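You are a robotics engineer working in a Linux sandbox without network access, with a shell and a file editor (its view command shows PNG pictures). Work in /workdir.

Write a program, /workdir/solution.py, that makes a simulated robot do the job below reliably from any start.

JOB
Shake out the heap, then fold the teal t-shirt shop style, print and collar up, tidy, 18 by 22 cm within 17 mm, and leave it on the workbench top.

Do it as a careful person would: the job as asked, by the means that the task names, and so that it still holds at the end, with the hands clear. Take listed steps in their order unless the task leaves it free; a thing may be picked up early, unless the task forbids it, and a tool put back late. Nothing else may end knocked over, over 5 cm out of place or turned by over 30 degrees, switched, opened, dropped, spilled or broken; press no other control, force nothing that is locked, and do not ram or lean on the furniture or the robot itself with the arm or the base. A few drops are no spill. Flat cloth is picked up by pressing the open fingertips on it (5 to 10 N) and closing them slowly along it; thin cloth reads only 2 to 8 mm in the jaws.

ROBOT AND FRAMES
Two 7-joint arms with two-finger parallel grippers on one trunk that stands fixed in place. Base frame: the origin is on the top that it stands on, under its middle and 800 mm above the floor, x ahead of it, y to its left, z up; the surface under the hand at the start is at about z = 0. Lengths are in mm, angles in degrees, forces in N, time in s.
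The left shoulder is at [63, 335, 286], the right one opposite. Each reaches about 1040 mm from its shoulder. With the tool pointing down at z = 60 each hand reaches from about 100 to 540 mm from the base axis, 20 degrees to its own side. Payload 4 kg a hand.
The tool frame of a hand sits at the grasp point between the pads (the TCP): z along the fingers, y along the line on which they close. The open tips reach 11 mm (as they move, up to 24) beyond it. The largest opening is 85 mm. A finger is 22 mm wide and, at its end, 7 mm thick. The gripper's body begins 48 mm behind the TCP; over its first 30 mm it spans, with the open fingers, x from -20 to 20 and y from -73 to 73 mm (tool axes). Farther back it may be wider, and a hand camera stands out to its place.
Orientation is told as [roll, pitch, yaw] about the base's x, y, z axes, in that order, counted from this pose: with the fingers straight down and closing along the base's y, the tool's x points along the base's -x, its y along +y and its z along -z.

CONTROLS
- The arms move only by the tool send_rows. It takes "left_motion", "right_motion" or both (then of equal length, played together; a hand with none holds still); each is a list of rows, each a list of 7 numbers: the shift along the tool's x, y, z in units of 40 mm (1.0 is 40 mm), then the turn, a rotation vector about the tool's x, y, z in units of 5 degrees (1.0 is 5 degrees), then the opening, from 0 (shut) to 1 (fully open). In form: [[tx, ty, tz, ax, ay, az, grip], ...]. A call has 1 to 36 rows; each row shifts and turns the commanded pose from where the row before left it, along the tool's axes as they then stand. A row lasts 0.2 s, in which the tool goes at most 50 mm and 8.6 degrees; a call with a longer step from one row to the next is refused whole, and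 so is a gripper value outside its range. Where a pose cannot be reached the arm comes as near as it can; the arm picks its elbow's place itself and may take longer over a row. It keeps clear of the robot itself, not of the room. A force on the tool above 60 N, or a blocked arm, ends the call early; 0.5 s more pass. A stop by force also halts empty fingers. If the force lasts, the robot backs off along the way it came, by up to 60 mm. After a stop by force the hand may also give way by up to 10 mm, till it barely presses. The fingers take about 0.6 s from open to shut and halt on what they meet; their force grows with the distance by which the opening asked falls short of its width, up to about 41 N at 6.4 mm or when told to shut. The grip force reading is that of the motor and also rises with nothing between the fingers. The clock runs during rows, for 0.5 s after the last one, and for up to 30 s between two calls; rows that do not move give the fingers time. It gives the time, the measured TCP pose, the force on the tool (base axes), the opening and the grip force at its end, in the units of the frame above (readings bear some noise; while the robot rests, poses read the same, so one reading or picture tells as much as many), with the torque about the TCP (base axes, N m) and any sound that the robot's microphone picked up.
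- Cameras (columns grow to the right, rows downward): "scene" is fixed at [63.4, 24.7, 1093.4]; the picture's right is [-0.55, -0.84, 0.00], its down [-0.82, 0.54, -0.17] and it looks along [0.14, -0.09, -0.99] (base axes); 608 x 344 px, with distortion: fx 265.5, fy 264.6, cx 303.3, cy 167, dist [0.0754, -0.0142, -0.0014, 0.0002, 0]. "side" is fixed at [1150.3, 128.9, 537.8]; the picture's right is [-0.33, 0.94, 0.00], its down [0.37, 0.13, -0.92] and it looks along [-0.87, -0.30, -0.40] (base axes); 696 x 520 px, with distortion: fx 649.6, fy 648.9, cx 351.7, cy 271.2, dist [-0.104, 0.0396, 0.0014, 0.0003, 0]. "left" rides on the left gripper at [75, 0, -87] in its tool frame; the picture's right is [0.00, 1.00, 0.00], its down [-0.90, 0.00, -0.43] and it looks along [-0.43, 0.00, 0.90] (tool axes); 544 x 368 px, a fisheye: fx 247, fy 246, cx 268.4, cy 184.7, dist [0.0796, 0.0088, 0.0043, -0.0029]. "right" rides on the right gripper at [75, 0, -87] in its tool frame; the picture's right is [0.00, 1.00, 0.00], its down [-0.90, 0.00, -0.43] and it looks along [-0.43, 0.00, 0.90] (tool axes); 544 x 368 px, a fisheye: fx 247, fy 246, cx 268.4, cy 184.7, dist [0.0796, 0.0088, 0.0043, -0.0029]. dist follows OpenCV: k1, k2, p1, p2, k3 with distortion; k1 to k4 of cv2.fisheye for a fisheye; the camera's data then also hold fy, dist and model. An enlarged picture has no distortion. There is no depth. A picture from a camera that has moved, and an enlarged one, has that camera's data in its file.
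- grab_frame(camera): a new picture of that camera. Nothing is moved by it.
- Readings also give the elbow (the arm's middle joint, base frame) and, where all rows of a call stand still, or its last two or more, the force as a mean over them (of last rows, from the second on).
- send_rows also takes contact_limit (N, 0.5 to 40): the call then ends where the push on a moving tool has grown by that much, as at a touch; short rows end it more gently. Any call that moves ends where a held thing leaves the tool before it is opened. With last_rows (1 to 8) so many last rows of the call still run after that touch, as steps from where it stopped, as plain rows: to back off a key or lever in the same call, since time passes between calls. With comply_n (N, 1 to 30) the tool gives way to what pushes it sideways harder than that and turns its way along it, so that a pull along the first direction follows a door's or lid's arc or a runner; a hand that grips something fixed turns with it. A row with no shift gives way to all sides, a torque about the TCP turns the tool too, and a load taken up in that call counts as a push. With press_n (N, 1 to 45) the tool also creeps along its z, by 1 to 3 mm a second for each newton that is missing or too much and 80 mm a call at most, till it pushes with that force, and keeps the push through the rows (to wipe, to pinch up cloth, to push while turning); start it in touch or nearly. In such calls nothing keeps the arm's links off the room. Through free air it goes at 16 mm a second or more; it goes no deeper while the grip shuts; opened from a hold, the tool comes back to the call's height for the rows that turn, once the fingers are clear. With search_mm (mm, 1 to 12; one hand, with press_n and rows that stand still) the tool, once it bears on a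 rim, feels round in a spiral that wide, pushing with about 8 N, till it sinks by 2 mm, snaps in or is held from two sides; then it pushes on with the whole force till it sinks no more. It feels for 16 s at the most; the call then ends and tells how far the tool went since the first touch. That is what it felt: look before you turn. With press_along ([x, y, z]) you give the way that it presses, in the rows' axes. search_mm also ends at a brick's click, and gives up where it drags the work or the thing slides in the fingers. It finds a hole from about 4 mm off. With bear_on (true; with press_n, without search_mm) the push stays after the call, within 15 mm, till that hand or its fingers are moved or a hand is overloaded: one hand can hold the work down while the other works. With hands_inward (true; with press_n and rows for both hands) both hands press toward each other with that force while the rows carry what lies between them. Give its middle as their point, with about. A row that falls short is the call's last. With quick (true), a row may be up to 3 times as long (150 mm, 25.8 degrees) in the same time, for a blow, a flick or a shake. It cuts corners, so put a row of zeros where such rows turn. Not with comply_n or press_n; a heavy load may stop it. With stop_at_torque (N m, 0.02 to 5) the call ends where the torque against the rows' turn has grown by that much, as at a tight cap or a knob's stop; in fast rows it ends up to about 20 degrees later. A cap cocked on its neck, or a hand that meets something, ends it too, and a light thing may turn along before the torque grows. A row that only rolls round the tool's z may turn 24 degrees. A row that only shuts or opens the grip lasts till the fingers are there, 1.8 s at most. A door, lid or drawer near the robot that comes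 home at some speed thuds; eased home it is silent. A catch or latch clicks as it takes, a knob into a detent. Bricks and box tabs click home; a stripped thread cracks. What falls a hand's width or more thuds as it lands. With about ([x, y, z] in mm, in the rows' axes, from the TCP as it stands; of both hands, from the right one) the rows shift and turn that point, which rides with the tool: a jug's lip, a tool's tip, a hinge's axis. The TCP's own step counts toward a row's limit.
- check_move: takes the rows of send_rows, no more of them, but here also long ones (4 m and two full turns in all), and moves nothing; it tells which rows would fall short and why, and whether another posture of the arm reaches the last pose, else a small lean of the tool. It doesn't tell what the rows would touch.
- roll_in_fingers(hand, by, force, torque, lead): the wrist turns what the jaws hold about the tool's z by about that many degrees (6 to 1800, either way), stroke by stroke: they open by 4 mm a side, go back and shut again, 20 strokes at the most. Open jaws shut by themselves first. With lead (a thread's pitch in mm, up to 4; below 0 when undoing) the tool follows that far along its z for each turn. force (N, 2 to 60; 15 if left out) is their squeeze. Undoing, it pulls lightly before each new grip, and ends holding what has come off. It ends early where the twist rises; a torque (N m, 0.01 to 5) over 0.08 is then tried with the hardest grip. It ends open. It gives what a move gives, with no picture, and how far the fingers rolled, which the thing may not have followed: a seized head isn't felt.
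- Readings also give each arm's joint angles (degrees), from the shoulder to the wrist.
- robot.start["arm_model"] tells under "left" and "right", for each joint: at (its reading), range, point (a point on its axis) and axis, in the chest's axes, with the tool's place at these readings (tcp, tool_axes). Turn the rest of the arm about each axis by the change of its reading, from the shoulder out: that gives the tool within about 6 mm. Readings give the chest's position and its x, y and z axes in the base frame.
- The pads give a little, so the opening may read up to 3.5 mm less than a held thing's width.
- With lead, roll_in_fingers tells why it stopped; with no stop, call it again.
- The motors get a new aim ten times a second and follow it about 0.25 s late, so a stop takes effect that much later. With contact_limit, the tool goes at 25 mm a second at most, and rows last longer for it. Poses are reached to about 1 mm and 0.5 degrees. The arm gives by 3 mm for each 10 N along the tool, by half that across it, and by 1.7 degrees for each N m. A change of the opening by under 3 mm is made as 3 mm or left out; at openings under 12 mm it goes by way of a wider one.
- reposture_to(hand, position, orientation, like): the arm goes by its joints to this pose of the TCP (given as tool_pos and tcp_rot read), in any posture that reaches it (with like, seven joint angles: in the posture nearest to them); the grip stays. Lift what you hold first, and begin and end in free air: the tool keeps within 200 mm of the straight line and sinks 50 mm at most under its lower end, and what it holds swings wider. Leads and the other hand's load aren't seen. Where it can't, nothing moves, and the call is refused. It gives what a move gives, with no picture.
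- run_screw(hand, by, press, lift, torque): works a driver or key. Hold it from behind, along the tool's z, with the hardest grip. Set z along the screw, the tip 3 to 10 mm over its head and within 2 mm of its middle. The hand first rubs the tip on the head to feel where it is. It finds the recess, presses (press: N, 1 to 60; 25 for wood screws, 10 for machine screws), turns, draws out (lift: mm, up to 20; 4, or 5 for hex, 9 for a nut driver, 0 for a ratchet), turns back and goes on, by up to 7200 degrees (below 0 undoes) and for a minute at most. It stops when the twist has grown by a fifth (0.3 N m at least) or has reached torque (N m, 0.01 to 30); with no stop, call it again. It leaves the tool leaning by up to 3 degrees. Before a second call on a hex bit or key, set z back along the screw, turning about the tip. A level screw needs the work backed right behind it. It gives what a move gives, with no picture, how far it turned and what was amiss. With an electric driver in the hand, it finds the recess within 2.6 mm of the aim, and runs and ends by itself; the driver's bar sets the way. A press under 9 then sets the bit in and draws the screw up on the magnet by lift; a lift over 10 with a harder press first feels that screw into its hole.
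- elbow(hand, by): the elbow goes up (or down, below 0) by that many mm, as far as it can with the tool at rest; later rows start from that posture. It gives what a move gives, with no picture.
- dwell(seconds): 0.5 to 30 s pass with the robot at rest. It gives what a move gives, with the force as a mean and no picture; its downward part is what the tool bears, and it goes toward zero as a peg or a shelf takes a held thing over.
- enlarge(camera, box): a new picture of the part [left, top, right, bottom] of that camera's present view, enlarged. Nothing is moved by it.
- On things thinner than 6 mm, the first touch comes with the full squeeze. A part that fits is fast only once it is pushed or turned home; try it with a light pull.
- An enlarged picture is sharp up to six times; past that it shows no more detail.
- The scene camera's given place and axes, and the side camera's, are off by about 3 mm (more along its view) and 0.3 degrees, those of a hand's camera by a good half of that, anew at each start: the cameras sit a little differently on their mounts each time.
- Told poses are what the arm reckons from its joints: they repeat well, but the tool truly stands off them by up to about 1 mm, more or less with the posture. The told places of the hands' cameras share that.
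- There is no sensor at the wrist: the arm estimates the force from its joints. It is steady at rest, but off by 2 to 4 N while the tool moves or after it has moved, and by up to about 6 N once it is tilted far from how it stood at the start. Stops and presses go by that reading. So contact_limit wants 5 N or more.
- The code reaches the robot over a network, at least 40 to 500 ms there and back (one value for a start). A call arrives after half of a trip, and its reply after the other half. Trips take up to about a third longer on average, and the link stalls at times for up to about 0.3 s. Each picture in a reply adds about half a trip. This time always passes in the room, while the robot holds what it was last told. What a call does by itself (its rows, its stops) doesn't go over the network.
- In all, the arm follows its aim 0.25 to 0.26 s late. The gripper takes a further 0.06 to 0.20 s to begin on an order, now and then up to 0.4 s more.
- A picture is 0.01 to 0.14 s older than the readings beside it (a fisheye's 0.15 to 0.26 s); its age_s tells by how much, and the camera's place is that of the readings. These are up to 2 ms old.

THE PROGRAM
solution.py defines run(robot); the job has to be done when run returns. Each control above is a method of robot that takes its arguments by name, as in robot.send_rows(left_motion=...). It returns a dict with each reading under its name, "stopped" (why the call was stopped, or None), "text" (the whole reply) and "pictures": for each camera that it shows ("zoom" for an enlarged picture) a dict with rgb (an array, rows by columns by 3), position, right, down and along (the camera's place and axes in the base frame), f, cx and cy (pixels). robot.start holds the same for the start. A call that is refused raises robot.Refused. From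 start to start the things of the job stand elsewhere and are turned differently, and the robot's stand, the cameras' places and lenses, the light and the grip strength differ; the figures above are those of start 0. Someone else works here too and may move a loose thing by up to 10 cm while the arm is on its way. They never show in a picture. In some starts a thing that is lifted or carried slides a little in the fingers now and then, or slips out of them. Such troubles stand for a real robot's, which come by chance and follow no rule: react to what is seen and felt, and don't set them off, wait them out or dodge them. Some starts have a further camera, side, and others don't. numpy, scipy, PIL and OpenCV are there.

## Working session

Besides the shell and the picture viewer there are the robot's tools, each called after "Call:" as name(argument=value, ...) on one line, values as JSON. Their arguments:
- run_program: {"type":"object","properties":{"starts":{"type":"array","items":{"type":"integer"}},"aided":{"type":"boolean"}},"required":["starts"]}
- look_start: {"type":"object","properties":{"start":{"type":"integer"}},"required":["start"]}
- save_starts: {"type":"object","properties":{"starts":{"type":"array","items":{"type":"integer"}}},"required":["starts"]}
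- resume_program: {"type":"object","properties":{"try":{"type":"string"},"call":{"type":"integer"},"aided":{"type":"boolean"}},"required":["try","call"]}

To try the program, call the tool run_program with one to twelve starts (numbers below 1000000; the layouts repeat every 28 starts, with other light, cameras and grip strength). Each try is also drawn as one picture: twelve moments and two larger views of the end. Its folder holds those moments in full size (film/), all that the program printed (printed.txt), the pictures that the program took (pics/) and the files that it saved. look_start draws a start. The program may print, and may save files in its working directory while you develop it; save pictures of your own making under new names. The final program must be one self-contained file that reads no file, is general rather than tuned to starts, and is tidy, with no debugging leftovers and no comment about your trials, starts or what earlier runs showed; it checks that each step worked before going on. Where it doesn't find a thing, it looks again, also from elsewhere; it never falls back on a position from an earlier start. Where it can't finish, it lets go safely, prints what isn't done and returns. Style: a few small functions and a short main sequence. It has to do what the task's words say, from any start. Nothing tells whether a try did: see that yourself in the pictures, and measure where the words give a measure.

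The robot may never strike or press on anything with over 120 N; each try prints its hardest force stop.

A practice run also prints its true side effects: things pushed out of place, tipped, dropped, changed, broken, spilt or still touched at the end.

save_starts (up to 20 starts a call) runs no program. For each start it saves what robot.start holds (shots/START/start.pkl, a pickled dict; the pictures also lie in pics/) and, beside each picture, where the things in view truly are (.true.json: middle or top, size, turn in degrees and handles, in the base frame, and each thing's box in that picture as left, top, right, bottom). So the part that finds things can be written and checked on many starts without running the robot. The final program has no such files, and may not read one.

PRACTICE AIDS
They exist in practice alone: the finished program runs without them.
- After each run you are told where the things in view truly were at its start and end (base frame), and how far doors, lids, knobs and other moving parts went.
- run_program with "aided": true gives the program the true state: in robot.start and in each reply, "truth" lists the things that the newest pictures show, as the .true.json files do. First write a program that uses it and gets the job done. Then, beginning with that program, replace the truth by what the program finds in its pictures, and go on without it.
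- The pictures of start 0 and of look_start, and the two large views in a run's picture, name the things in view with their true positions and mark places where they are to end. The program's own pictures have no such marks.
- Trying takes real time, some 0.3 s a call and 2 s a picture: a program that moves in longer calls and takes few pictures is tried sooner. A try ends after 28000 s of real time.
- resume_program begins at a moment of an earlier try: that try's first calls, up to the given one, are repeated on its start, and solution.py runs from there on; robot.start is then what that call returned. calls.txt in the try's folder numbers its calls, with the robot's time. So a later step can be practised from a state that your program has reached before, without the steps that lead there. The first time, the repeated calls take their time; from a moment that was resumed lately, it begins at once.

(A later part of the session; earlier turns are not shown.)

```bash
        f=getattr(cls,name)
        def g(*a,**k):
            if before: before(*a[1:],**k)
            r=f(*a,**k); after(r,*a[1:],**k); return r
        setattr(cls,name,g)
    hook(Planner,'strip',lambda r,*a:last.update(strip=r[1]))
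    hook(Planner,'lay',lambda r,*a:last.update(cost=min(r[0],last.get('cost',1e9))))
    def tip(r,*a): M.print=None; M.cloth=place(last['strip'],[(0,12),(-25,-20),(-70,-250),(-70,-380),(0,-445),(70,-380),(70,-250),(25,-20)]); shot(M,f'{n} tip')
    hook(Worker,'shake_out',tip)
    def laid(r,spots,grips,shape,frame,stretch=False,**k):
        M.print=None
        if stretch:
            head=np.argmin([norm(s[0]-last['strip'][:2]) for s in spots]); sg=-np.sign(grips[head][0])
            P=np.vstack([OUTLINE[:10],OUTLINE[13:]]); a,b=np.array([-219,-151]),np.array([155,-412]); x=unit(b-a); T=lambda P:(P-(a+b)/2)@np.array([x,across(x)]).T*[sg,-1]
            M.cloth=place(frame,T(P))
            if sg*int(os.environ.get('CUFF',1))>0: M.print=place(frame,T(np.array([[0.,-132]])))[0]
        else: M.cloth=place(frame,OUTLINE); last['lo'],last['hi']=np.array([-999.,-999]),np.array([999.,999]); last['frame']=frame
        shot(M,f"lay {last.pop('cost'):.0f}")
    hook(Worker,'lay',laid)
    def folded(r,frame,fold,*a):
        s,e=within(last['frame'],place(frame,fold[0][[0,-1],:2]))
        if abs(s[0]-e[0])>50: last['hi' if s[0]>0 else 'lo'][0]=(s[0]+e[0]-np.sign(s[0])*9)/2; M.cloth=place(last['frame'],np.clip(RIM,last['lo'],last['hi']))
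        else:
            shot(M,'folds'); M.cloth=place(last['frame'],np.clip(RIM,last['lo'],[last['hi'][0],-200])); M.print=place(last['frame'],[(0,-280)])[0]
    hook(Worker,'fold',folded)
    t0=time.time(); k=len(ims); run(M); print(f'\\n{n}: sim {M.t:.0f} cpu {time.time()-t0:.0f}')
    if os.environ.get('V'): print(''.join(l[:170].rstrip()+'\\n' for l in open('log.txt') if l.startswith('NOTE')))
    ims=ims[:k+4]+[np.zeros_like(ims[0])]*(k+4-len(ims))
montage(ims,'/workdir/v/a.png',4,425)
'''
s=s.replace("cv2.circle(t,s.q(s.print),18","cv2.circle(t,s.q(s.print),24")
open('/workdir/dev/mock.py','w').write(s)
E
echo "" > dev/x0.py; dev/build.sh x0.py; rm -f v/a.png; time V=1 python3 dev/mock.py 0 6
```

```text
  0 tip [];  lay 20 [];  lay 74 [];  folds [];size [182. 221.] fill 0.98

0: sim 168 cpu 17
NOTE #12 t=9.8 area 29092 share 0.18 print 0 folding 1574 least 6 right
NOTE #12 t=9.8 body 0.03 low [-246. -223.] high [-21. -26.]
NOTE #28 t=39.9 area 46116 share 0.27 print 0 folding 2131 least 6 right
NOTE #28 t=39.9 body 0.38 low [-156. -432.] high [ 9. 16.]
NOTE #46 t=70.0 area 106820 share 0.67 print 7108 folding 2253 least 6 right
NOTE #46 t=70.0 body 0.52 low [-247. -417.] high [252.  11.]
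NOTE #46 t=70.0 plans [(494, [[118.0, -39.0], [-122.0, -40.0]]), (268, [[204.0, -95.0], [145.0, -406.0]]), (103, [[145.0, -406.0], [204.0, -95.0]])] limit 461
NOTE #62 t=101.5 area 143876 share 1.00 print 8 folding 57 least 6 right
NOTE #62 t=101.5 body 1.00 low [-249. -420.] high [248.  14.]
NOTE #62 t=101.5 fold cost 14 from [[233.0, -113.0], [141.0, -401.0]] to [[-44.0, -113.0], [48.0, -401.0]]
NOTE #76 t=123.8 rect [341. 433.] low [-249. -420.] high [92. 13.] fill 0.74
NOTE #76 t=123.8 fold cost 40 from [[-234.0, -114.0], [-140.0, -399.0]] to [[48.0, -114.0], [-46.0, -399.0]]
NOTE #90 t=146.3 rect [182. 433.] low [ -91. -420.] high [91. 13.] fill 0.97
NOTE #90 t=146.3 fold cost 77 from [[-2.0, -17.0]] to [[-2.0, -415.0]]
NOTE #103 t=168.3 rect [182. 221.] fill 0.98 print 7116

  6 tip [];  lay 49 [];  6 tip [];  lay 46 [];  6 tip [];  lay 48 [];Not done: the shirt does not lie flat

6: sim 196 cpu 23
NOTE #11 t=9.8 area 29024 share 0.19 print 0 folding 3535 least 125 left
NOTE #11 t=9.8 body 0.04 low [-246. -223.] high [-22. -25.]
NOTE #27 t=41.1 area 46004 share 0.27 print 0 folding 2711 least 125 left
NOTE #27 t=41.1 body 0.38 low [-156. -430.] high [10. 17.]
NOTE #45 t=71.2 area 106980 share 0.68 print 8 folding 3182 least 125 left
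NOTE #45 t=71.2 body 0.52 low [-250. -418.] high [247.  12.]
NOTE #45 t=71.2 plans [(1218, [[-117.0, -39.0], [114.0, -38.0]]), (921, [[205.0, -97.0], [144.0, -408.0]])] limit 663
NOTE #61 t=102.5 area 45976 share 0.27 print 0 folding 2355 least 125 left
NOTE #61 t=102.5 body 0.38 low [  -8. -431.] high [156.  16.]
NOTE #79 t=132.6 area 106980 share 0.68 print 8 folding 3180 least 125 left
NOTE #79 t=132.6 body 0.52 low [-250. -418.] high [247.  12.]
NOTE #79 t=132.6 plans [(1218, [[-117.0, -39.0], [114.0, -38.0]]), (921, [[205.0, -97.0], [144.0, -408.0]])] limit 663
NOTE #95 t=162.9 area 45880 share 0.27 print 0 folding 1774 least 125 left
NOTE #95 t=162.9 body 0.38 low [  -8. -432.] high [156.  16.]

real	0m42.375s
user	0m39.445s
sys	0m2.555s
```

```bash
cd /workdir; ls dev; wc -l dev/{motion,vision,shirt,paths,plan,act,main,log,mock}.py; cat dev/motion.py
```

```text
act.py
base.py
build.sh
close.py
e1.py
e2.py
e3.py
ids.txt
log.py
m0.py
m1.py
main.py
mock.py
mont.py
motion.py
motion_old.py
old
paths.py
plan.py
shirt.py
short.py
sights.py
sub.py
t1.py
t10.py
t2.py
t3.py
t4.py
t5.py
t6.py
t7.py
t8.py
t9.py
tools.py
vision.py
x0.py
x1.py
x2.py
  244 dev/motion.py
  151 dev/vision.py
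  113 dev/shirt.py
   57 dev/paths.py
  167 dev/plan.py
  240 dev/act.py
   90 dev/main.py
   63 dev/log.py
  101 dev/mock.py
 1226 total
"""Shakes out a t-shirt, lays it flat on its print, and folds it shop style.

Lengths are in mm and angles in degrees, in the robot's base frame. A "frame" (x, y, angle)
places the shirt's own coordinates on the bench: origin at the back of the neck, y toward the collar.
"""
import contextlib

import cv2
import numpy as np
from scipy.optimize import least_squares
from scipy.spatial.transform import Rotation

HANDS = ("left", "right")
UPPER_ARM, FOREARM, WRIST_TO_TIP = 421.0, 314.0, 333.5
TIP = 24.0                # shut fingertips beyond the TCP
OPEN, PINCH = 85.0, 44.0    # the largest opening, and the one that a pinch begins with
DOWN = np.diag([-1.0, 1.0, -1.0])
UP = np.array([0.0, 0.0, 1.0])
MAST = np.array([-35.0, 0.0])    # the camera's mast, where it passes the wrists


class Trouble(Exception):
    """A step did not work; the shirt is put down and looked at again."""


class Lost(Exception):
    """The shirt cannot be found."""


# ---------------------------------------------------------------- geometry

def norm(v):
    return np.linalg.norm(v, axis=-1)


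def unit(v):
    return np.asarray(v, float) / np.maximum(norm(v), 1e-9)[..., None]


def heading(v):
    return np.degrees(np.arctan2(v[..., 1], v[..., 0]))


def toward(angle):
    return np.stack([np.cos(np.radians(angle)), np.sin(np.radians(angle))], -1)


def across(v):
    return np.stack([-v[..., 1], v[..., 0]], -1)


def between(a, b):
    return np.degrees(np.arccos(np.clip((unit(a) * unit(b)).sum(-1), -1, 1)))


def wrap(angle, period=360):
    return (angle + period / 2) % period - period / 2


def over(value):
    return np.maximum(value, 0)


def at(xy, z):
    xy = np.asarray(xy, float)[..., :2]
    return np.concatenate([xy, np.broadcast_to(z, xy.shape[:-1])[..., None]], -1)


def gap(point, a, b):
    """Distance, seen from above, of a point from the stretch between a and b."""
    way, offset = b[..., :2] - a[..., :2], point[..., :2] - a[..., :2]
    share = np.clip((offset * way).sum(-1) / ((way * way).sum(-1) + 1e-9), 0, 1)
    return norm(offset - share[..., None] * way)


def place(frame, points):
    """Points given in a frame (or in many frames), in the base frame; a height is kept."""
    points = np.asarray(points, float)
    x_axis = toward(frame[..., None, 2])
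    xy = frame[..., None, :2] + points[:, :1] * x_axis + points[:, 1:2] * across(x_axis)
    return at(xy, points[:, 2]) if points.shape[1] == 3 else xy


def within(frame, points):
    """Base-frame points in a frame's own coordinates."""
    return (np.asarray(points)[..., :2] - frame[:2]) @ toward(frame[2] + np.array([0, 90])).T


def along(polygon, spacing):
    """Evenly spaced points on a closed polygon."""
    return np.vstack([np.linspace(a, b, int(np.ceil(norm(b - a) / spacing)), endpoint=False)
                      for a, b in zip(polygon, np.roll(polygon, -1, 0))])


# ---------------------------------------------------------------- arms

def pose(tip, yaw, lean=(0, 0), opening=0):
    """Fingertip place, yaw, the way the fingers lean (degrees, as a level vector), opening."""
    return np.array([*tip, yaw, *lean, opening], float)


def axes_of(p):
    lean = Rotation.from_rotvec([p[5], -p[4], 0], degrees=True)
    return (lean * Rotation.from_euler("z", p[3], degrees=True)).as_matrix() @ DOWN


def finger_axis(lean):
    angle = np.radians(norm(lean))
    return at(unit(lean) * np.sin(angle)[..., None], -np.cos(angle))


def arm_points(shoulder, tip, lean):
    """Elbow, wrist and strain (0 where the pose is comfortable) of an elbow-up arm."""
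    axis = finger_axis(lean)
    wrist = tip - WRIST_TO_TIP * axis
    span, ahead = norm(wrist - shoulder), unit(wrist - shoulder)
    forward = np.clip((UPPER_ARM ** 2 + span ** 2 - FOREARM ** 2) / (2 * span), -UPPER_ARM, UPPER_ARM)
    upward = np.sqrt(UPPER_ARM ** 2 - forward ** 2)
    elbow = shoulder + ahead * forward[..., None] + unit(UP - ahead[..., 2:] * ahead) * upward[..., None]
    outward = unit((tip - shoulder)[..., :2])
    elbow_out, wrist_out = (((joint - shoulder)[..., :2] * outward).sum(-1) for joint in (elbow, wrist))
    mast = np.minimum(gap(MAST, wrist, tip), gap(MAST, wrist, elbow))
    strain = (over(span - 712) + over(275 - span) + over(200 - wrist_out) + over(35 - elbow_out)
              + 5 * over(between(wrist - elbow, axis) - 109) + over(100 - mast))
    return elbow, wrist, strain


class Arms:
    def __init__(self, robot):
        self.robot = robot
        self.reading = dict(robot.start)
        model = robot.start["arm_model"]
        self.shoulder = {h: at(model[h]["point"][0], 0) + robot.start["chest position"] for h in HANDS}
        self.base_sign = {h: np.sign(model[h]["axis"][0][2]) for h in HANDS}
        self.wrist_sign = {h: np.sign(np.dot(model[h]["axis"][6], model[h]["tool_axes"][2])) for h in HANDS}
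        self.opening = {h: min(self.width(h), OPEN) for h in HANDS}

    def width(self, hand):
        return self.reading[hand + "_gripper_width"]

    def holds(self, hand):
        return self.opening[hand] < 10 and self.width(hand) > 1.2

    def tool(self, hand):
        turn = Rotation.from_euler("xyz", self.reading[hand + "_tcp_rot"], degrees=True)
        return np.array(self.reading[hand + "_tool_pos"], float), turn.as_matrix() @ DOWN

    def wrist(self, hand):
        tcp, axes = self.tool(hand)
        return tcp - (WRIST_TO_TIP - TIP) * axes[:, 2]

    def bearing(self, hand, xy):
        return heading(np.asarray(xy)[..., :2] - self.shoulder[hand][:2])

    def now(self, hand):
        tcp, axes = self.tool(hand)
        lean = unit(axes[:2, 2]) * between(axes[:, 2], -UP)
        upright = Rotation.from_rotvec([-lean[1], lean[0], 0], degrees=True).as_matrix() @ axes
        by_joint = self.bearing(hand, tcp) + 180 - self.wrist_sign[hand] * self.reading[hand + "_joint angles"][6]
        yaw = by_joint + wrap(heading(-upright[:, 0]) - by_joint)
        return pose(tcp + TIP * axes[:, 2], yaw, lean, self.opening[hand])

    def bodies(self):
        """The robot and its mast as spheres (x, y, z, radius)."""
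        links = [((0, 0, 0), (0, 0, 45), 52), ((35, 0, 90), (-75, 0, 90), 34), ((0, 0, 90), (-140, 0, 1000), 24)]
        for hand in HANDS:
            shoulder, elbow, wrist = self.shoulder[hand], self.reading[hand + "_elbow"], self.wrist(hand)
            links += [(at(shoulder, 0), shoulder, 56), (shoulder, elbow, 66), (elbow, wrist, 66),
                      (wrist, self.tool(hand)[0], 72)]
        return np.array([[*p, radius] for a, b, radius in links for p in np.linspace(a, b, 24)])

    def reach(self, hand, tip, yaw=None, lean=(0, 0), opening=None):
        """The pose at a tip, leaning as near to the wish as the arm's reach allows."""
        tip, extra = np.asarray(tip, float), np.arange(-45, 71, 2.5)
        leans = np.asarray(lean) + extra[:, None] * toward(self.bearing(hand, tip))
        cost = 10 * arm_points(self.shoulder[hand], tip, leans)[2] + np.abs(extra)
        cost += 100 * over(norm(leans) - 38 - tip[2] / 4)
        middle = self.bearing(hand, tip) + 180
        yaw = np.clip(self.now(hand)[3] if yaw is None else yaw, middle - 155, middle + 155)
        return pose(tip, yaw, leans[np.argmin(cost)], self.opening[hand] if opening is None else opening)

    def send(self, rows, **options):
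        self.reading.update(self.robot.send_rows(**{h + "_motion": r for h, r in rows.items()}, **options))
        return self.reading["stopped"]

    def rows(self, hand, poses):
        tcp, axes = self.tool(hand)
        rows = []
        for p in poses:
            new_axes = axes_of(p)
            new_tcp = p[:3] - TIP * new_axes[:, 2]
            turn = Rotation.from_matrix(axes.T @ new_axes).as_rotvec(degrees=True)
            rows.append([*(axes.T @ (new_tcp - tcp) / 40), *(turn / 5), p[6] / OPEN])
            tcp, axes = new_tcp, new_axes
        return np.array(rows).tolist()

    def follow(self, ways, step=44.0, **options):
        """Takes each hand through its list of poses, all hands in time with each other."""
        ways = {h: np.array([self.now(h), *way]) for h, way in ways.items()}
        legs = np.diff(list(ways.values()), axis=1)
        counts = np.maximum(norm(legs[..., :3]) / step, norm(legs[..., 3:6]) / 7).max(0).astype(int) + 1
        paths = {h: np.vstack([np.linspace(way[i], way[i + 1], count + 1)[1:] for i, count in enumerate(counts)])
                 for h, way in ways.items()}
        for first in range(0, counts.sum(), 36):
            parts = {h: path[first:first + 36] for h, path in paths.items()}
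            self.opening.update({h: part[-1][6] for h, part in parts.items()})
            stopped = self.send({h: self.rows(h, part) for h, part in parts.items()}, **options)
            if stopped and "contact_limit" in options:
                return True
            if stopped or any(norm(self.now(h)[:3] - part[-1][:3]) > 30 for h, part in parts.items()):
                raise Trouble(stopped or "a hand fell short of its aim")
        return False

    def raise_elbows(self):
        for hand in HANDS:
            sideways = across(toward(self.bearing(hand, self.wrist(hand))))
            if abs((self.reading[hand + "_elbow"] - self.shoulder[hand])[:2] @ sideways) > 90:
                self.reading.update(self.robot.elbow(hand=hand, by=200))

    def swing(self, hand, p):
        """Takes an empty hand to a pose by its joints, elbow up. Tells whether it got there."""
        shoulder, axes = self.shoulder[hand], axes_of(p)
        elbow, wrist, _ = arm_points(shoulder, p[:3], p[4:6])
        bearing = self.bearing(hand, wrist)
        like = [self.base_sign[hand] * bearing, between(elbow - shoulder, UP), 0,
                between(elbow - shoulder, wrist - elbow), 0, between(wrist - elbow, axes[:, 2]),
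                self.wrist_sign[hand] * wrap(bearing + 180 - p[3])]
        try:
            self.reading.update(self.robot.reposture_to(
                hand=hand, position=(p[:3] - TIP * axes[:, 2]).tolist(), like=np.array(like).tolist(),
                orientation=Rotation.from_matrix(axes @ DOWN).as_euler("xyz", degrees=True).tolist()))
        except self.robot.Refused:
            return False
        return norm(self.now(hand)[:3] - p[:3]) < 30

    def circle(self, hand, goal):
        """Takes an empty hand to a pose on a way round its own base."""
        shoulder, ends = self.shoulder[hand][:2], np.array([self.now(hand), goal])
        way = np.linspace(*ends, 5)
        way[:, :2] = shoulder + (np.linspace(*norm(ends[:, :2] - shoulder), 5)[:, None]
                                 * toward(np.linspace(*self.bearing(hand, ends), 5)))
        for p in way[1:]:
            self.follow({hand: [self.reach(hand, p[:3], p[3], p[4:6])]})
            self.raise_elbows()
```

```bash
cd /workdir; cat dev/vision.py dev/shirt.py dev/paths.py
```

```text
# ---------------------------------------------------------------- pictures

def project(picture, points):
    """Pixels of base-frame points in a picture; -1 for points that it cannot show."""
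    local = (points - picture["position"]) @ np.array([picture["right"], picture["down"], picture["along"]]).T
    depth = np.maximum(local[..., 2], 1e-6)
    x, y = local[..., 0] / depth, local[..., 1] / depth
    r2 = x * x + y * y
    k = picture.get("dist")
    if picture.get("model") == "fisheye":
        angle = np.arctan(np.sqrt(r2))
        scale = angle * np.polyval([*k[3::-1], 1], angle ** 2) / np.sqrt(r2 + 1e-12)
        x, y = x * scale, y * scale
    elif k is not None:
        scale = np.polyval([k[4], k[1], k[0], 1], r2)
        x, y = (x * scale + 2 * k[2] * x * y + k[3] * (r2 + 2 * x * x),
                y * scale + k[2] * (r2 + 2 * y * y) + 2 * k[3] * x * y)
    pixels = np.stack([picture["cx"] + picture["f"] * x, picture["cy"] + picture.get("fy", picture["f"]) * y], -1)
    return np.where((r2 < 3.0)[..., None], pixels, -1)


class Grid:
    """A square of the bench plane as an image: columns along x, rows along y."""

    def __init__(self, middle, size, cell):
        self.origin, self.cell, self.count = np.asarray(middle[:2], float) - size / 2, cell, int(size / cell)
        self.xy = self.place(np.stack(np.meshgrid(np.arange(self.count), np.arange(self.count)), -1))

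    def place(self, cells):
        return self.origin + cells * self.cell

    def cells(self, xy):
        return (np.asarray(xy)[..., :2] - self.origin) / self.cell

    def read(self, image, xy):
        cells = np.clip(np.rint(self.cells(xy)).astype(int), 0, self.count - 1)
        return image[cells[..., 1], cells[..., 0]]

    def warp(self, picture, image, height=0.0):
        pixels = project(picture, at(self.xy, height)).astype(np.float32)
        return cv2.remap(image, pixels, None, cv2.INTER_LINEAR)


def grow(mask, cells):
    """Dilates a mask, or erodes it where cells is below zero."""
    disc = cv2.getStructuringElement(cv2.MORPH_ELLIPSE, (2 * abs(cells) + 1,) * 2)
    return (cv2.dilate if cells > 0 else cv2.erode)(mask.astype(np.uint8), disc) > 0


def largest_part(mask):
    """The largest connected part of a mask, with its holes filled."""
    contours = cv2.findContours(mask.astype(np.uint8), cv2.RETR_EXTERNAL, cv2.CHAIN_APPROX_NONE)[0]
    part = np.zeros(mask.shape, np.uint8)
    if contours:
        cv2.drawContours(part, [max(contours, key=cv2.contourArea)], -1, 1, -1)
    return part > 0


def convex(mask):
    hull = np.zeros(mask.shape, np.uint8)
    if mask.any():
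        cv2.fillConvexPoly(hull, cv2.convexHull(cv2.findNonZero(mask.astype(np.uint8))), 1)
    return hull > 0


def depth_in(mask):
    """Distance in cells from a mask's edge: above zero inside it, below zero outside."""
    inside, outside = (cv2.distanceTransform(m.astype(np.uint8), cv2.DIST_L2, 5) for m in (mask, ~mask))
    return np.where(mask, inside - 0.5, 0.5 - outside)


def is_teal(rgb):
    red, green, blue = np.moveaxis(rgb.astype(np.float32), -1, 0)
    return (green - red > 0.12 * (green + red) + 4) & (np.abs(green - blue) < 0.14 * (green + blue) + 2)


def clear_pixels(picture, bodies):
    """Where a picture shows the room, not the robot (given as spheres) or the lens's rim."""
    rows, columns = picture["rgb"].shape[:2]
    clear = np.zeros((rows, columns), np.uint8)
    clear[2:-2, 2:-2] = 1
    depths = (bodies[:, :3] - picture["position"]) @ picture["along"]
    for (column, row), depth, radius in zip(project(picture, bodies[:, :3]), depths, bodies[:, 3]):
        if depth > 130 and (column, row) != (-1, -1):
            cv2.circle(clear, (int(column), int(row)), int(picture["f"] * radius / depth), 0, -1)
    if picture.get("model") == "fisheye":
        row, column = np.mgrid[:rows, :columns]
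        right, down = (column - picture["cx"]) / picture["f"], (row - picture["cy"]) / picture["f"]
        fingers = (down > 0.1) & ((np.abs(right) > 0.28) | (down > 0.52))
        clear[fingers | (np.hypot(right, down) > 1.15)] = 0
    return clear


class View:
    """Some pictures of the same moment, and the robot's body as it stood then."""

    def __init__(self, pictures, bodies):
        self.pictures = [(p, clear_pixels(p, bodies)) for p in pictures]

    def layers(self, grid, height=0.0):
        """Each picture on a grid: its colours, where they count, and whether a hand's camera took it."""
        for picture, clear in self.pictures:
            yield (grid.warp(picture, picture["rgb"], height), grid.warp(picture, clear, height) > 0,
                   picture.get("model") == "fisheye")


class Bench:
    """The map of the bench: how far a place is from any obstacle (room) and from the top's rim (inland).

    Every picture votes on each cell that it shows.
    """

    def __init__(self):
        self.grid = Grid((200, 0), 2400, 6)
        self.votes = np.zeros((self.grid.count,) * 2)
        self.room = self.inland = np.full(self.votes.shape, -100.0)

    def find_cloth(self, view):
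        """The middle of the largest teal patch, or None."""
        teal = np.any([is_teal(rgb) for rgb, _, _ in view.layers(self.grid, 20)], 0)
        patch = largest_part(grow(grow(teal, -2), 2))
        return self.grid.xy[patch].mean(0) if patch.sum() * self.grid.cell ** 2 > 8000 else None

    def add(self, view, cloth_middle):
        for rgb, seen, close in view.layers(self.grid):
            cloth = largest_part(is_teal(rgb) & (norm(self.grid.xy - cloth_middle) < 330))
            colour = np.log(cv2.GaussianBlur(rgb.astype(np.float32), (0, 0), 0.8) + 8)
            light, tint = colour.mean(-1), colour - colour.mean(-1, keepdims=True)
            slope = np.hypot(*(cv2.Sobel(light, -1, *d) for d in ((1, 0), (0, 1)))) / 8
            seen, cloth = grow(seen, -2), grow(cloth, 3)
            smooth = seen & (slope < 0.025) & ~cloth
            seeds = smooth & (self.room > 40 if self.room.max() > 40 else grow(cloth, 10))
            if seeds.sum() < 150:
                continue
            alike = (norm(tint - np.median(tint[seeds], 0)) < 0.08) & (np.abs(light - np.median(light[seeds])) < 0.42)
            labels = cv2.connectedComponents(grow(grow(smooth & alike, -2), 2).astype(np.uint8), connectivity=4)[1]
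            roots = np.bincount(labels[seeds], minlength=labels.max() + 1)
            roots[0] = 0
            bare = grow((roots > 0.3 * roots.max())[labels], 1)
            self.votes += np.where(bare, 1, np.where(cloth, 0.2, -0.45) * seen) * (1 if close else 0.3)
            self.votes = np.clip(self.votes, -2, 2)
            top = grow(grow(self.votes > 0, 3), -3)
            self.room, self.inland = (depth_in(mask) * self.grid.cell for mask in (top, convex(largest_part(top))))

    def room_at(self, xy):
        return self.grid.read(self.room, xy)

    def inland_at(self, xy):
        return self.grid.read(self.inland, xy)


# ---------------------------------------------------------------- the shirt

def both_sides(half):
    half = np.array(half, float)
    return np.vstack([half, half[::-1] * [-1, 1]])


COLLAR, HEM, SIDE = 13.0, -418.0, 155.0
OUTLINE = both_sides([(10, -3), (30, 0), (52, COLLAR), (62, 4), (143, -34), (200, -72), (249, -115),
                      (189, -187), (SIDE, -170), (SIDE, HEM)])
RIM = along(OUTLINE, 6)
BODY = RIM[np.where(RIM[:, 1] > -190, np.abs(RIM[:, 0]) < 120, True)]
COVER = np.vstack([along(OUTLINE, 70), np.mgrid[-80:81:80, -340:-59:70].reshape(2, -1).T])


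class Sight:
    """The shirt's silhouette on the bench. The scene camera counts only where no hand's camera sees."""

    def __init__(self, view, middle):
        self.grid = Grid(middle, 1020, 2)
        teal, seen, light = np.zeros((3, self.grid.count, self.grid.count), np.float32)
        for rgb, clear, close in view.layers(self.grid, 4):
            weight = clear * (1.0 if close else 0.01)
            teal, seen, light = teal + weight * is_teal(rgb), seen + weight, light + weight * rgb[..., 0]
        self.take(largest_part(grow(grow(teal > 0.6 * seen, 4), -4)))
        if self.area:
            self.hidden = (seen[grow(self.mask, 4) & ~self.mask] == 0).mean()
            light /= seen + 1e-6
            self.printed = grow(self.mask, -2) & (teal < 0.4 * seen) & (light > 2 * np.median(light[self.mask]))

    def take(self, mask):
        self.mask, self.area = mask, mask.sum() * self.grid.cell ** 2
        self.depth = cv2.GaussianBlur(depth_in(mask), (0, 0), 1) * self.grid.cell
        if self.area:
            self.middle = self.grid.xy[mask].mean(0)
            self.rim = self.grid.xy[mask & ~grow(mask, -1)]
            self.hull = cv2.convexHull(self.rim.astype(np.float32))[:, 0].astype(float)

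    def depth_at(self, xy):
        cells = self.grid.cells(xy).astype(np.float32).reshape(1, -1, 2)
        return cv2.remap(self.depth, cells, None, cv2.INTER_LINEAR, borderMode=cv2.BORDER_REPLICATE)[0]

    def print_area(self):
        return self.printed.sum() * self.grid.cell ** 2

    def fit(self, points, guess=None):
        """The frame in which most of some outline points lie on the silhouette's edge."""
        guesses = self.guesses() if guess is None else [guess]
        fits = [least_squares(lambda f: self.depth_at(place(f, points)), frame, loss="arctan", f_scale=7,
                              jac=lambda f: self.slopes(f, points), max_nfev=25) for frame in guesses]
        return min(fits, key=lambda fit: fit.cost).x

    def slopes(self, frame, points):
        steps = np.diag([1, 1, 0.3])
        return np.stack([(self.depth_at(place(frame + d, points)) - self.depth_at(place(frame - d, points)))
                         / (2 * d.sum()) for d in steps], -1)

    def guesses(self):
        coarse = cv2.GaussianBlur(self.mask.astype(np.float32), (0, 0), 4)[::3, ::3]
        edges = 0.004 * coarse - cv2.Laplacian(coarse, -1)
        centre, found = np.array([0, HEM / 2]), []
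        for angle in range(0, 360, 4):
            turned = place(np.array([0.0, 0.0, angle]), np.vstack([OUTLINE, (0, 0)]) - centre)
            stencil = np.zeros((101, 101), np.float32)
            cv2.fillPoly(stencil, [np.rint(turned[:-1] / (3 * self.grid.cell) + 50).astype(np.int32)], 1)
            _, score, _, cell = cv2.minMaxLoc(cv2.filter2D(edges, -1, stencil, borderType=cv2.BORDER_CONSTANT))
            found.append((score, *(self.grid.place(3 * np.array(cell)) + turned[-1]), angle))
        return np.array(sorted(found, reverse=True))[:8, 1:]

    def matches(self, frame, points):
        """The share of some outline points that lie on the silhouette's edge."""
        return (np.abs(self.depth_at(place(frame, points))) < 11).mean()

    def edge(self, frame, mark):
        """The place to pinch the rim near a mark (a point and the way outward there), and that way."""
        point, outward = place(frame, mark[:1])[0], place(frame * (0, 0, 1), mark[1:])[0]
        offsets = self.rim - point
        score = offsets @ outward - (offsets @ across(outward)) ** 2 / 40 - 3 * over(norm(offsets) - 60)
        return self.rim[np.argmax(score)] - 15 * outward, outward

    def bounds(self, frame):
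        """The silhouette's lowest and highest x and y in a frame."""
        rim = within(frame, self.rim)
        return rim.min(0), rim.max(0)

    def squared(self, frame):
        """The frame, near a given one, along the sides of the silhouette's rectangle."""
        angle = frame[2] + wrap(cv2.minAreaRect(self.hull.astype(np.float32))[2] - frame[2], 90)
        low, high = self.bounds(np.array([0, 0, angle]))
        return np.append(place(np.array([0, 0, angle]), [((low[0] + high[0]) / 2, high[1] - COLLAR)])[0], angle)

    def tip(self, point):
        """A place to pinch the tip of cloth at a point of the rim, and the way that the tip points."""
        near = self.grid.xy[self.mask & (norm(self.grid.xy - point) < 45)]
        outward = unit(point - near.mean(0))
        return point - 15 * outward, outward

    def tips(self):
        """Corners of the silhouette, each with how blunt it is."""
        cover = cv2.GaussianBlur(self.mask.astype(np.float32), (0, 0), 20 / self.grid.cell)
        corners, found = self.hull, []
        while len(corners):
            blunt = self.grid.read(cover, corners)
            found.append((corners[np.argmin(blunt)], blunt.min()))
            corners = corners[norm(corners - found[-1][0]) > 50]
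        return found

    def ends(self):
        """The two points of the silhouette that lie farthest apart."""
        distance = norm(self.hull[:, None] - self.hull)
        return self.hull[list(np.unravel_index(np.argmax(distance), distance.shape))]


# ---------------------------------------------------------------- paths, in the cloth's frame

WIDTH, LENGTH, TOLERANCE = 180.0, 220.0, 17.0
STRIP, HANG = 480.0, 540.0    # the shirt's length when it hangs from a tip, and the hand's height then
SIDE_BEND, TOP_BEND = 9.0, 18.0    # cloth that a fold's bend takes up

# Places on the outline, each with the way outward there.
SLEEVE = np.array([(235, -117), (1, 0)])
SLEEVE_TOP = np.array([(215, -85), (0.66, 0.75)])
HEM_CORNER = np.array([(SIDE, HEM), (0.71, -0.71)])
HEM_SIDE = np.array([(SIDE, HEM + 20), (1, 0)])
SHOULDER = np.array([(122, -24), (0.42, 0.91)])
NECK = np.array([(0, -3), (0, 1)])
MIRROR = np.array([-1, 1])


def laying(grips, shape):
    """Both hands' paths from where the cloth hangs from two grips to where it lies drawn out."""
    onward = across(unit(grips[0] - grips[1]))
    onward *= np.sign((grips[0] - shape.mean(0)) @ onward)
    length = ((grips[0] - shape) @ onward).max()
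    behind = np.array([length + 30, length - 20, length / 2, 0, -35])
    return [at(grip - behind[:, None] * onward, np.maximum(behind, 10)) for grip in grips]


def turning(start, end):
    """Both hands' paths between two pairs of places, as if they held a bar, and the bar's turn on the way."""
    share = np.linspace(0, 1, 6)[1:-1]
    first, last = (pair[0][..., None, :2] - pair[1][..., None, :2] for pair in (start, end))
    turns = wrap(heading(last) - heading(first)) * share
    half = ((1 - share) * norm(first) + share * norm(last))[..., None] * toward(heading(first) + turns) / 2
    middle = sum(weight[:, None] * at(pair[0] + pair[1], pair[0][..., 2] * 2)[..., None, :] / 2
                 for weight, pair in ((1 - share, start), (share, end)))
    return middle + at(half, 0), middle - at(half, 0), turns


def arc(start, end, landing):
    angles = np.linspace(0.5, np.pi, 7)
    share = (1 - np.cos(angles)) / 2
    heights = 0.42 * norm(np.subtract(end, start)) * np.sin(angles) + landing * share
    return np.vstack([at(start, 0), at(np.add(start, share[:, None] * np.subtract(end, start)), heights)])


def side_fold(grips, crease):
    """The paths that fold a side over, so that its edge ends at x = crease."""
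    return [arc((x, y), (2 * crease - x + np.sign(crease) * SIDE_BEND, y), 12) for x, y in grips]


def top_fold(grips):
    """The paths that fold the collar's end down onto the hem."""
    return [arc((x, y), (x, 2 * (COLLAR - LENGTH) - y - TOP_BEND), 20) for x, y in grips]


SIDE_FOLDS = [side_fold([(side * 210, -118), (side * 141, HEM + 20)], side * WIDTH / 2) for side in (1, -1)]
TOP_FOLD = top_fold([(0, -17)])
```

```bash
cd /workdir; cat dev/plan.py
```

```text
# ---------------------------------------------------------------- choosing places

def other(hand):
    return HANDS[1 - HANDS.index(hand)]


def keep_off(distance, least):
    return 5 * over(least - distance) + 0.6 * over(least + 50 - distance)


class Planner:
    """Costs, roughly in mm of shortfall, of places for the hands and the cloth."""

    def __init__(self, arms, bench):
        self.arms, self.bench = arms, bench
        radius, height, lean = np.meshgrid(np.arange(5, 1500, 10), np.arange(0, 640, 20), np.arange(-35, 71, 5),
                                           indexing="ij")
        shoulder, ahead = arms.shoulder["left"], np.array([1.0, 0.0])
        tips = at(shoulder[:2] + radius[..., None] * ahead, height)
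        strain = arm_points(shoulder, tips, lean[..., None] * ahead)[2] + 5 * over(np.abs(lean) - 30 - height / 4)
        self.table = (3 * strain + np.abs(lean) * np.where(height < 100, 0.6, 0.2) + keep_off(radius, 140)).min(-1)

    def extent(self, hand, tips):
        """How far out the arm reaches, seen from above: near its base the wrist lies beyond the fingers."""
        offset = (tips - self.arms.shoulder[hand])[..., :2]
        return self.arms.shoulder[hand][:2] + unit(offset) * np.maximum(norm(offset), 275)[..., None]

    def effort(self, hand, tips):
        shoulder, extent, low = self.arms.shoulder[hand], self.extent(hand, tips), tips[..., 2] < 140
        radius = np.minimum(norm((tips - shoulder)[..., :2]), 1490)
        mast, base = (gap(post, shoulder, extent) for post in (MAST, self.arms.shoulder[other(hand)]))
        return (self.table[(radius / 10).astype(int), np.rint(tips[..., 2] / 20).astype(int)]
                + keep_off(mast, 110) + keep_off(base, 135) + low * keep_off(norm(tips[..., :2]), 125)
                + np.where(low, 3 * over(48 - self.bench.room_at(tips)), 1.5 * over(20 - self.bench.inland_at(tips)))
                + 4 * over(-50 - self.bench.inland_at(extent)))

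    def crowding(self, left, right):
        a, b = (self.arms.shoulder[h][:2] for h in HANDS)
        left, right = self.extent("left", left), self.extent("right", right)

        def parted(p, q, start, end):
            return ((p - start) * across(end - start)).sum(-1) * ((q - start) * across(end - start)).sum(-1) < 0

        apart = np.minimum(gap(left, b, right), gap(right, a, left))
        return keep_off(np.where(parted(a, left, b, right) & parted(b, right, a, left), -apart, apart), 135)

    def paths(self, *paths):
        """The cost of one path for each hand in turn: its worst point, and a little of the rest."""
        cost = self.effort("left", paths[0]) + self.effort("right", paths[1]) + self.crowding(*paths)
        return cost.max(-1) + 0.3 * cost.mean(-1)

    def shares(self, paths):
        """The ways of sharing one or two paths out among the hands, and the cost of each."""
        if len(paths) == 1:
            return [{h: paths[0]} for h in HANDS], np.array([self.effort(h, paths[0]).max(-1) for h in HANDS])
        orders = paths, paths[::-1]
        return [dict(zip(HANDS, order)) for order in orders], np.array([self.paths(*order) for order in orders])

    def cramped(self, points, margin=15):
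        short = over(margin - self.bench.room_at(points)) + over(margin - self.bench.inland_at(points))
        return 1.5 * short.max(-1) + 5 * short.mean(-1)

    def best_frame(self, cost):
        spots = self.bench.grid.xy[::6, ::6].reshape(-1, 2)
        spots = spots[(self.bench.room_at(spots) > 0) & (norm(spots - (250, 0)) < 800)]
        frames = np.vstack([at(spots, angle) for angle in np.arange(-180.0, 180, 15)])
        for step, best in ((12, 10), (4, 3)):
            nearby = np.mgrid[-2:3, -2:3, -2:3].reshape(3, -1).T * (step, step, step / 3)
            frames = (frames[np.argsort(cost(frames))[:best], None] + nearby).reshape(-1, 3)
        costs = cost(frames)
        return costs.min(), frames[np.argmin(costs)]

    def folding(self, frames):
        """The cost of all three folds of a shirt that lies in a frame."""
        return sum(self.shares([place(frames, path[[0, 2, 4, -1]]) for path in fold])[1].min(0)
                   for fold in (*SIDE_FOLDS, TOP_FOLD))

    def fold_place(self):
        """The cost of the best place for folding, and the hand that takes the sleeves there."""
        cost, frame = self.best_frame(lambda frames: self.folding(frames) + self.cramped(place(frames, COVER)))
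        return cost, HANDS[np.argmin(self.shares([place(frame, path) for path in SIDE_FOLDS[0]])[1])]

    def lay(self, held, grips, shape, then):
        """Where to lay cloth that the hands hold at two places, which are its grips in its own frame."""
        def cost(frames):
            ways = [place(frames, path) for path in laying(grips, shape)]
            leads = turning(at(held, 200), [way[..., 0, :] for way in ways])
            return (self.paths(*(np.concatenate(parts, -2) for parts in zip(leads, ways)))
                    + 0.15 * np.abs(leads[2][..., -1]) + self.cramped(place(frames, shape)) + then(frames))

        return self.best_frame(cost)

    def strip(self, hand, start, head_hand):
        """Where one hand hangs and shakes the shirt, and the frame in which it then draws it out."""
        def cost(frames):
            ends = {h: place(frames, [(0, 0 if h == head_hand else 30 - STRIP, 0)]) for h in HANDS}
            drawing = self.effort(hand, place(frames, [(0, -STRIP, 300), (0, -STRIP / 2, 160), (0, 0, 0)])).max(-1)
            return (self.paths(*ends.values()) + drawing + 0.05 * norm(ends[other(head_hand)][..., 0, :2] - start)
                    + self.cramped(place(frames, [(0, y) for y in np.linspace(-STRIP, -60, 6)]), 110))

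        frame = self.best_frame(cost)[1]
        tail = place(frame, [(0, -STRIP)])[0]
        spots = self.bench.grid.xy[::3, ::3].reshape(-1, 2)
        spots = spots[self.bench.room_at(spots) > 0]
        ways = np.concatenate([np.linspace(end, spots, 7, axis=1)[:, 1:] for end in (start, tail)], 1)
        costs = (self.effort(hand, at(spots, HANG)) + self.effort(hand, at(ways, 300)).max(-1)
                 + self.cramped(ways, 100) + 0.1 * norm(spots - start) + 0.2 * norm(spots - tail))
        return spots[np.argmin(costs)], frame

    def grip(self, hand, path, outward, turns=0, beside=None):
        """The pose for a pinch at the start of a path, given its turns and the other hand's path beside it."""
        arms, spot = self.arms, at(path[0], 0)
        swivel, lean = (grid.ravel() for grid in np.meshgrid(np.arange(-90, 91, 15), np.arange(-35, 36, 2.5)))
        middle = arms.bearing(hand, spot) + 180
        yaw = middle + wrap(heading(outward) + np.array([[90], [-90]]) + swivel - middle)
        leans = lean[:, None] * toward(yaw)
        wrist, strain = arm_points(arms.shoulder[hand], spot, leans)[1:]
        twists = np.abs(yaw[..., None] + turns - arms.bearing(hand, path) - 180).max(-1)
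        cost = 5 * strain + 0.5 * np.abs(swivel) + 0.6 * np.abs(lean) + 0.05 * twists + 0.3 * over(twists - 150)
        cost += 5 * over(np.abs(yaw - middle) - 150) + 0.03 * np.abs(yaw - middle)
        cameras = path[:, :2] - 80 * toward(yaw[..., None] + turns)
        cameras[..., 0, :] -= 2 * leans
        for post in (MAST, *arms.shoulder.values()):
            cost += 2 * over(125 - norm(cameras - post[:2]).min(-1))
        if beside is not None:
            shoulder, extents = arms.shoulder[other(hand)], self.extent(other(hand), beside)
            cost += over(190 - gap(cameras, shoulder, extents).min(-1)) + over(180 - gap(wrist, shoulder, extents[0]))
        best = np.unravel_index(np.argmin(cost), cost.shape)
        return pose(spot, yaw[best], leans[best], PINCH)

    def viewpoints(self, target, turn):
        """Poses from which the hands' cameras see a place, for the hands that can get there."""
        offsets = np.vstack([r * toward(np.arange(turn, turn + 360, 20)) for r in (100, 170, 240, 310, 380)])
        tips = np.vstack([at(target + offsets, z) for z in (330, 380, 430)])
        leans = unit(target - tips[:, :2]) * np.degrees(np.arctan(norm(target - tips[:, :2]) / tips[:, 2]))[:, None]
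        plain = 0.5 * (430 - tips[:, 2]) + 2 * over(norm(leans) - 22) + 0.3 * over(-self.bench.room_at(tips) - 60)
        costs = {}
        for hand in HANDS:
            shoulder = self.arms.shoulder[hand]
            _, wrists, strain = arm_points(shoulder, tips, leans)
            clear = np.minimum(gap(MAST, shoulder, wrists), gap(MAST, wrists, tips))
            costs[hand] = (plain + 10 * strain + 5 * over(185 - clear) + 0.02 * norm((tips - shoulder)[:, :2])
                           + 5 * over(230 - gap(self.arms.shoulder[other(hand)], wrists, tips)))
        both = (costs["left"][:, None] + costs["right"] + 4 * self.crowding(tips[:, None], tips)
                + 3 * over(280 - norm(tips[:, None, :2] - tips[:, :2])))
        picks = dict(zip(HANDS, np.unravel_index(np.argmin(both), both.shape)))
        if both.min() > 260:
            hand = min(HANDS, key=lambda h: costs[h].min())
            picks = {hand: np.argmin(costs[hand])}
        poses = {}
        for hand, i in picks.items():
            middle = self.arms.bearing(hand, tips[i]) + 180
            twist = wrap(heading(leans[i]) + 180 - middle)
            poses[hand] = pose(tips[i], middle + (twist if abs(twist) < 150 else wrap(twist, 180)), leans[i], OPEN)
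        return poses

    def parking(self, hand, busy):
        """A resting pose clear of the places that the other hand goes to."""
        shoulder = self.arms.shoulder[hand]
        spots = at(shoulder[:2] + 330 * toward(np.sign(shoulder[1]) * np.arange(-50, 101, 10)), 330)[:, None]
        apart = np.minimum(gap(spots, self.arms.shoulder[other(hand)], busy), gap(busy, shoulder, spots)).min(-1)
        costs = (3 * over(280 - apart) + 0.4 * over(-self.bench.room_at(spots[:, 0]))
                 + 0.05 * norm(spots[:, 0] - self.arms.now(hand)[:3]))
        spot = spots[np.argmin(costs), 0]
        return self.arms.reach(hand, spot, self.arms.bearing(hand, spot) + 180)
```

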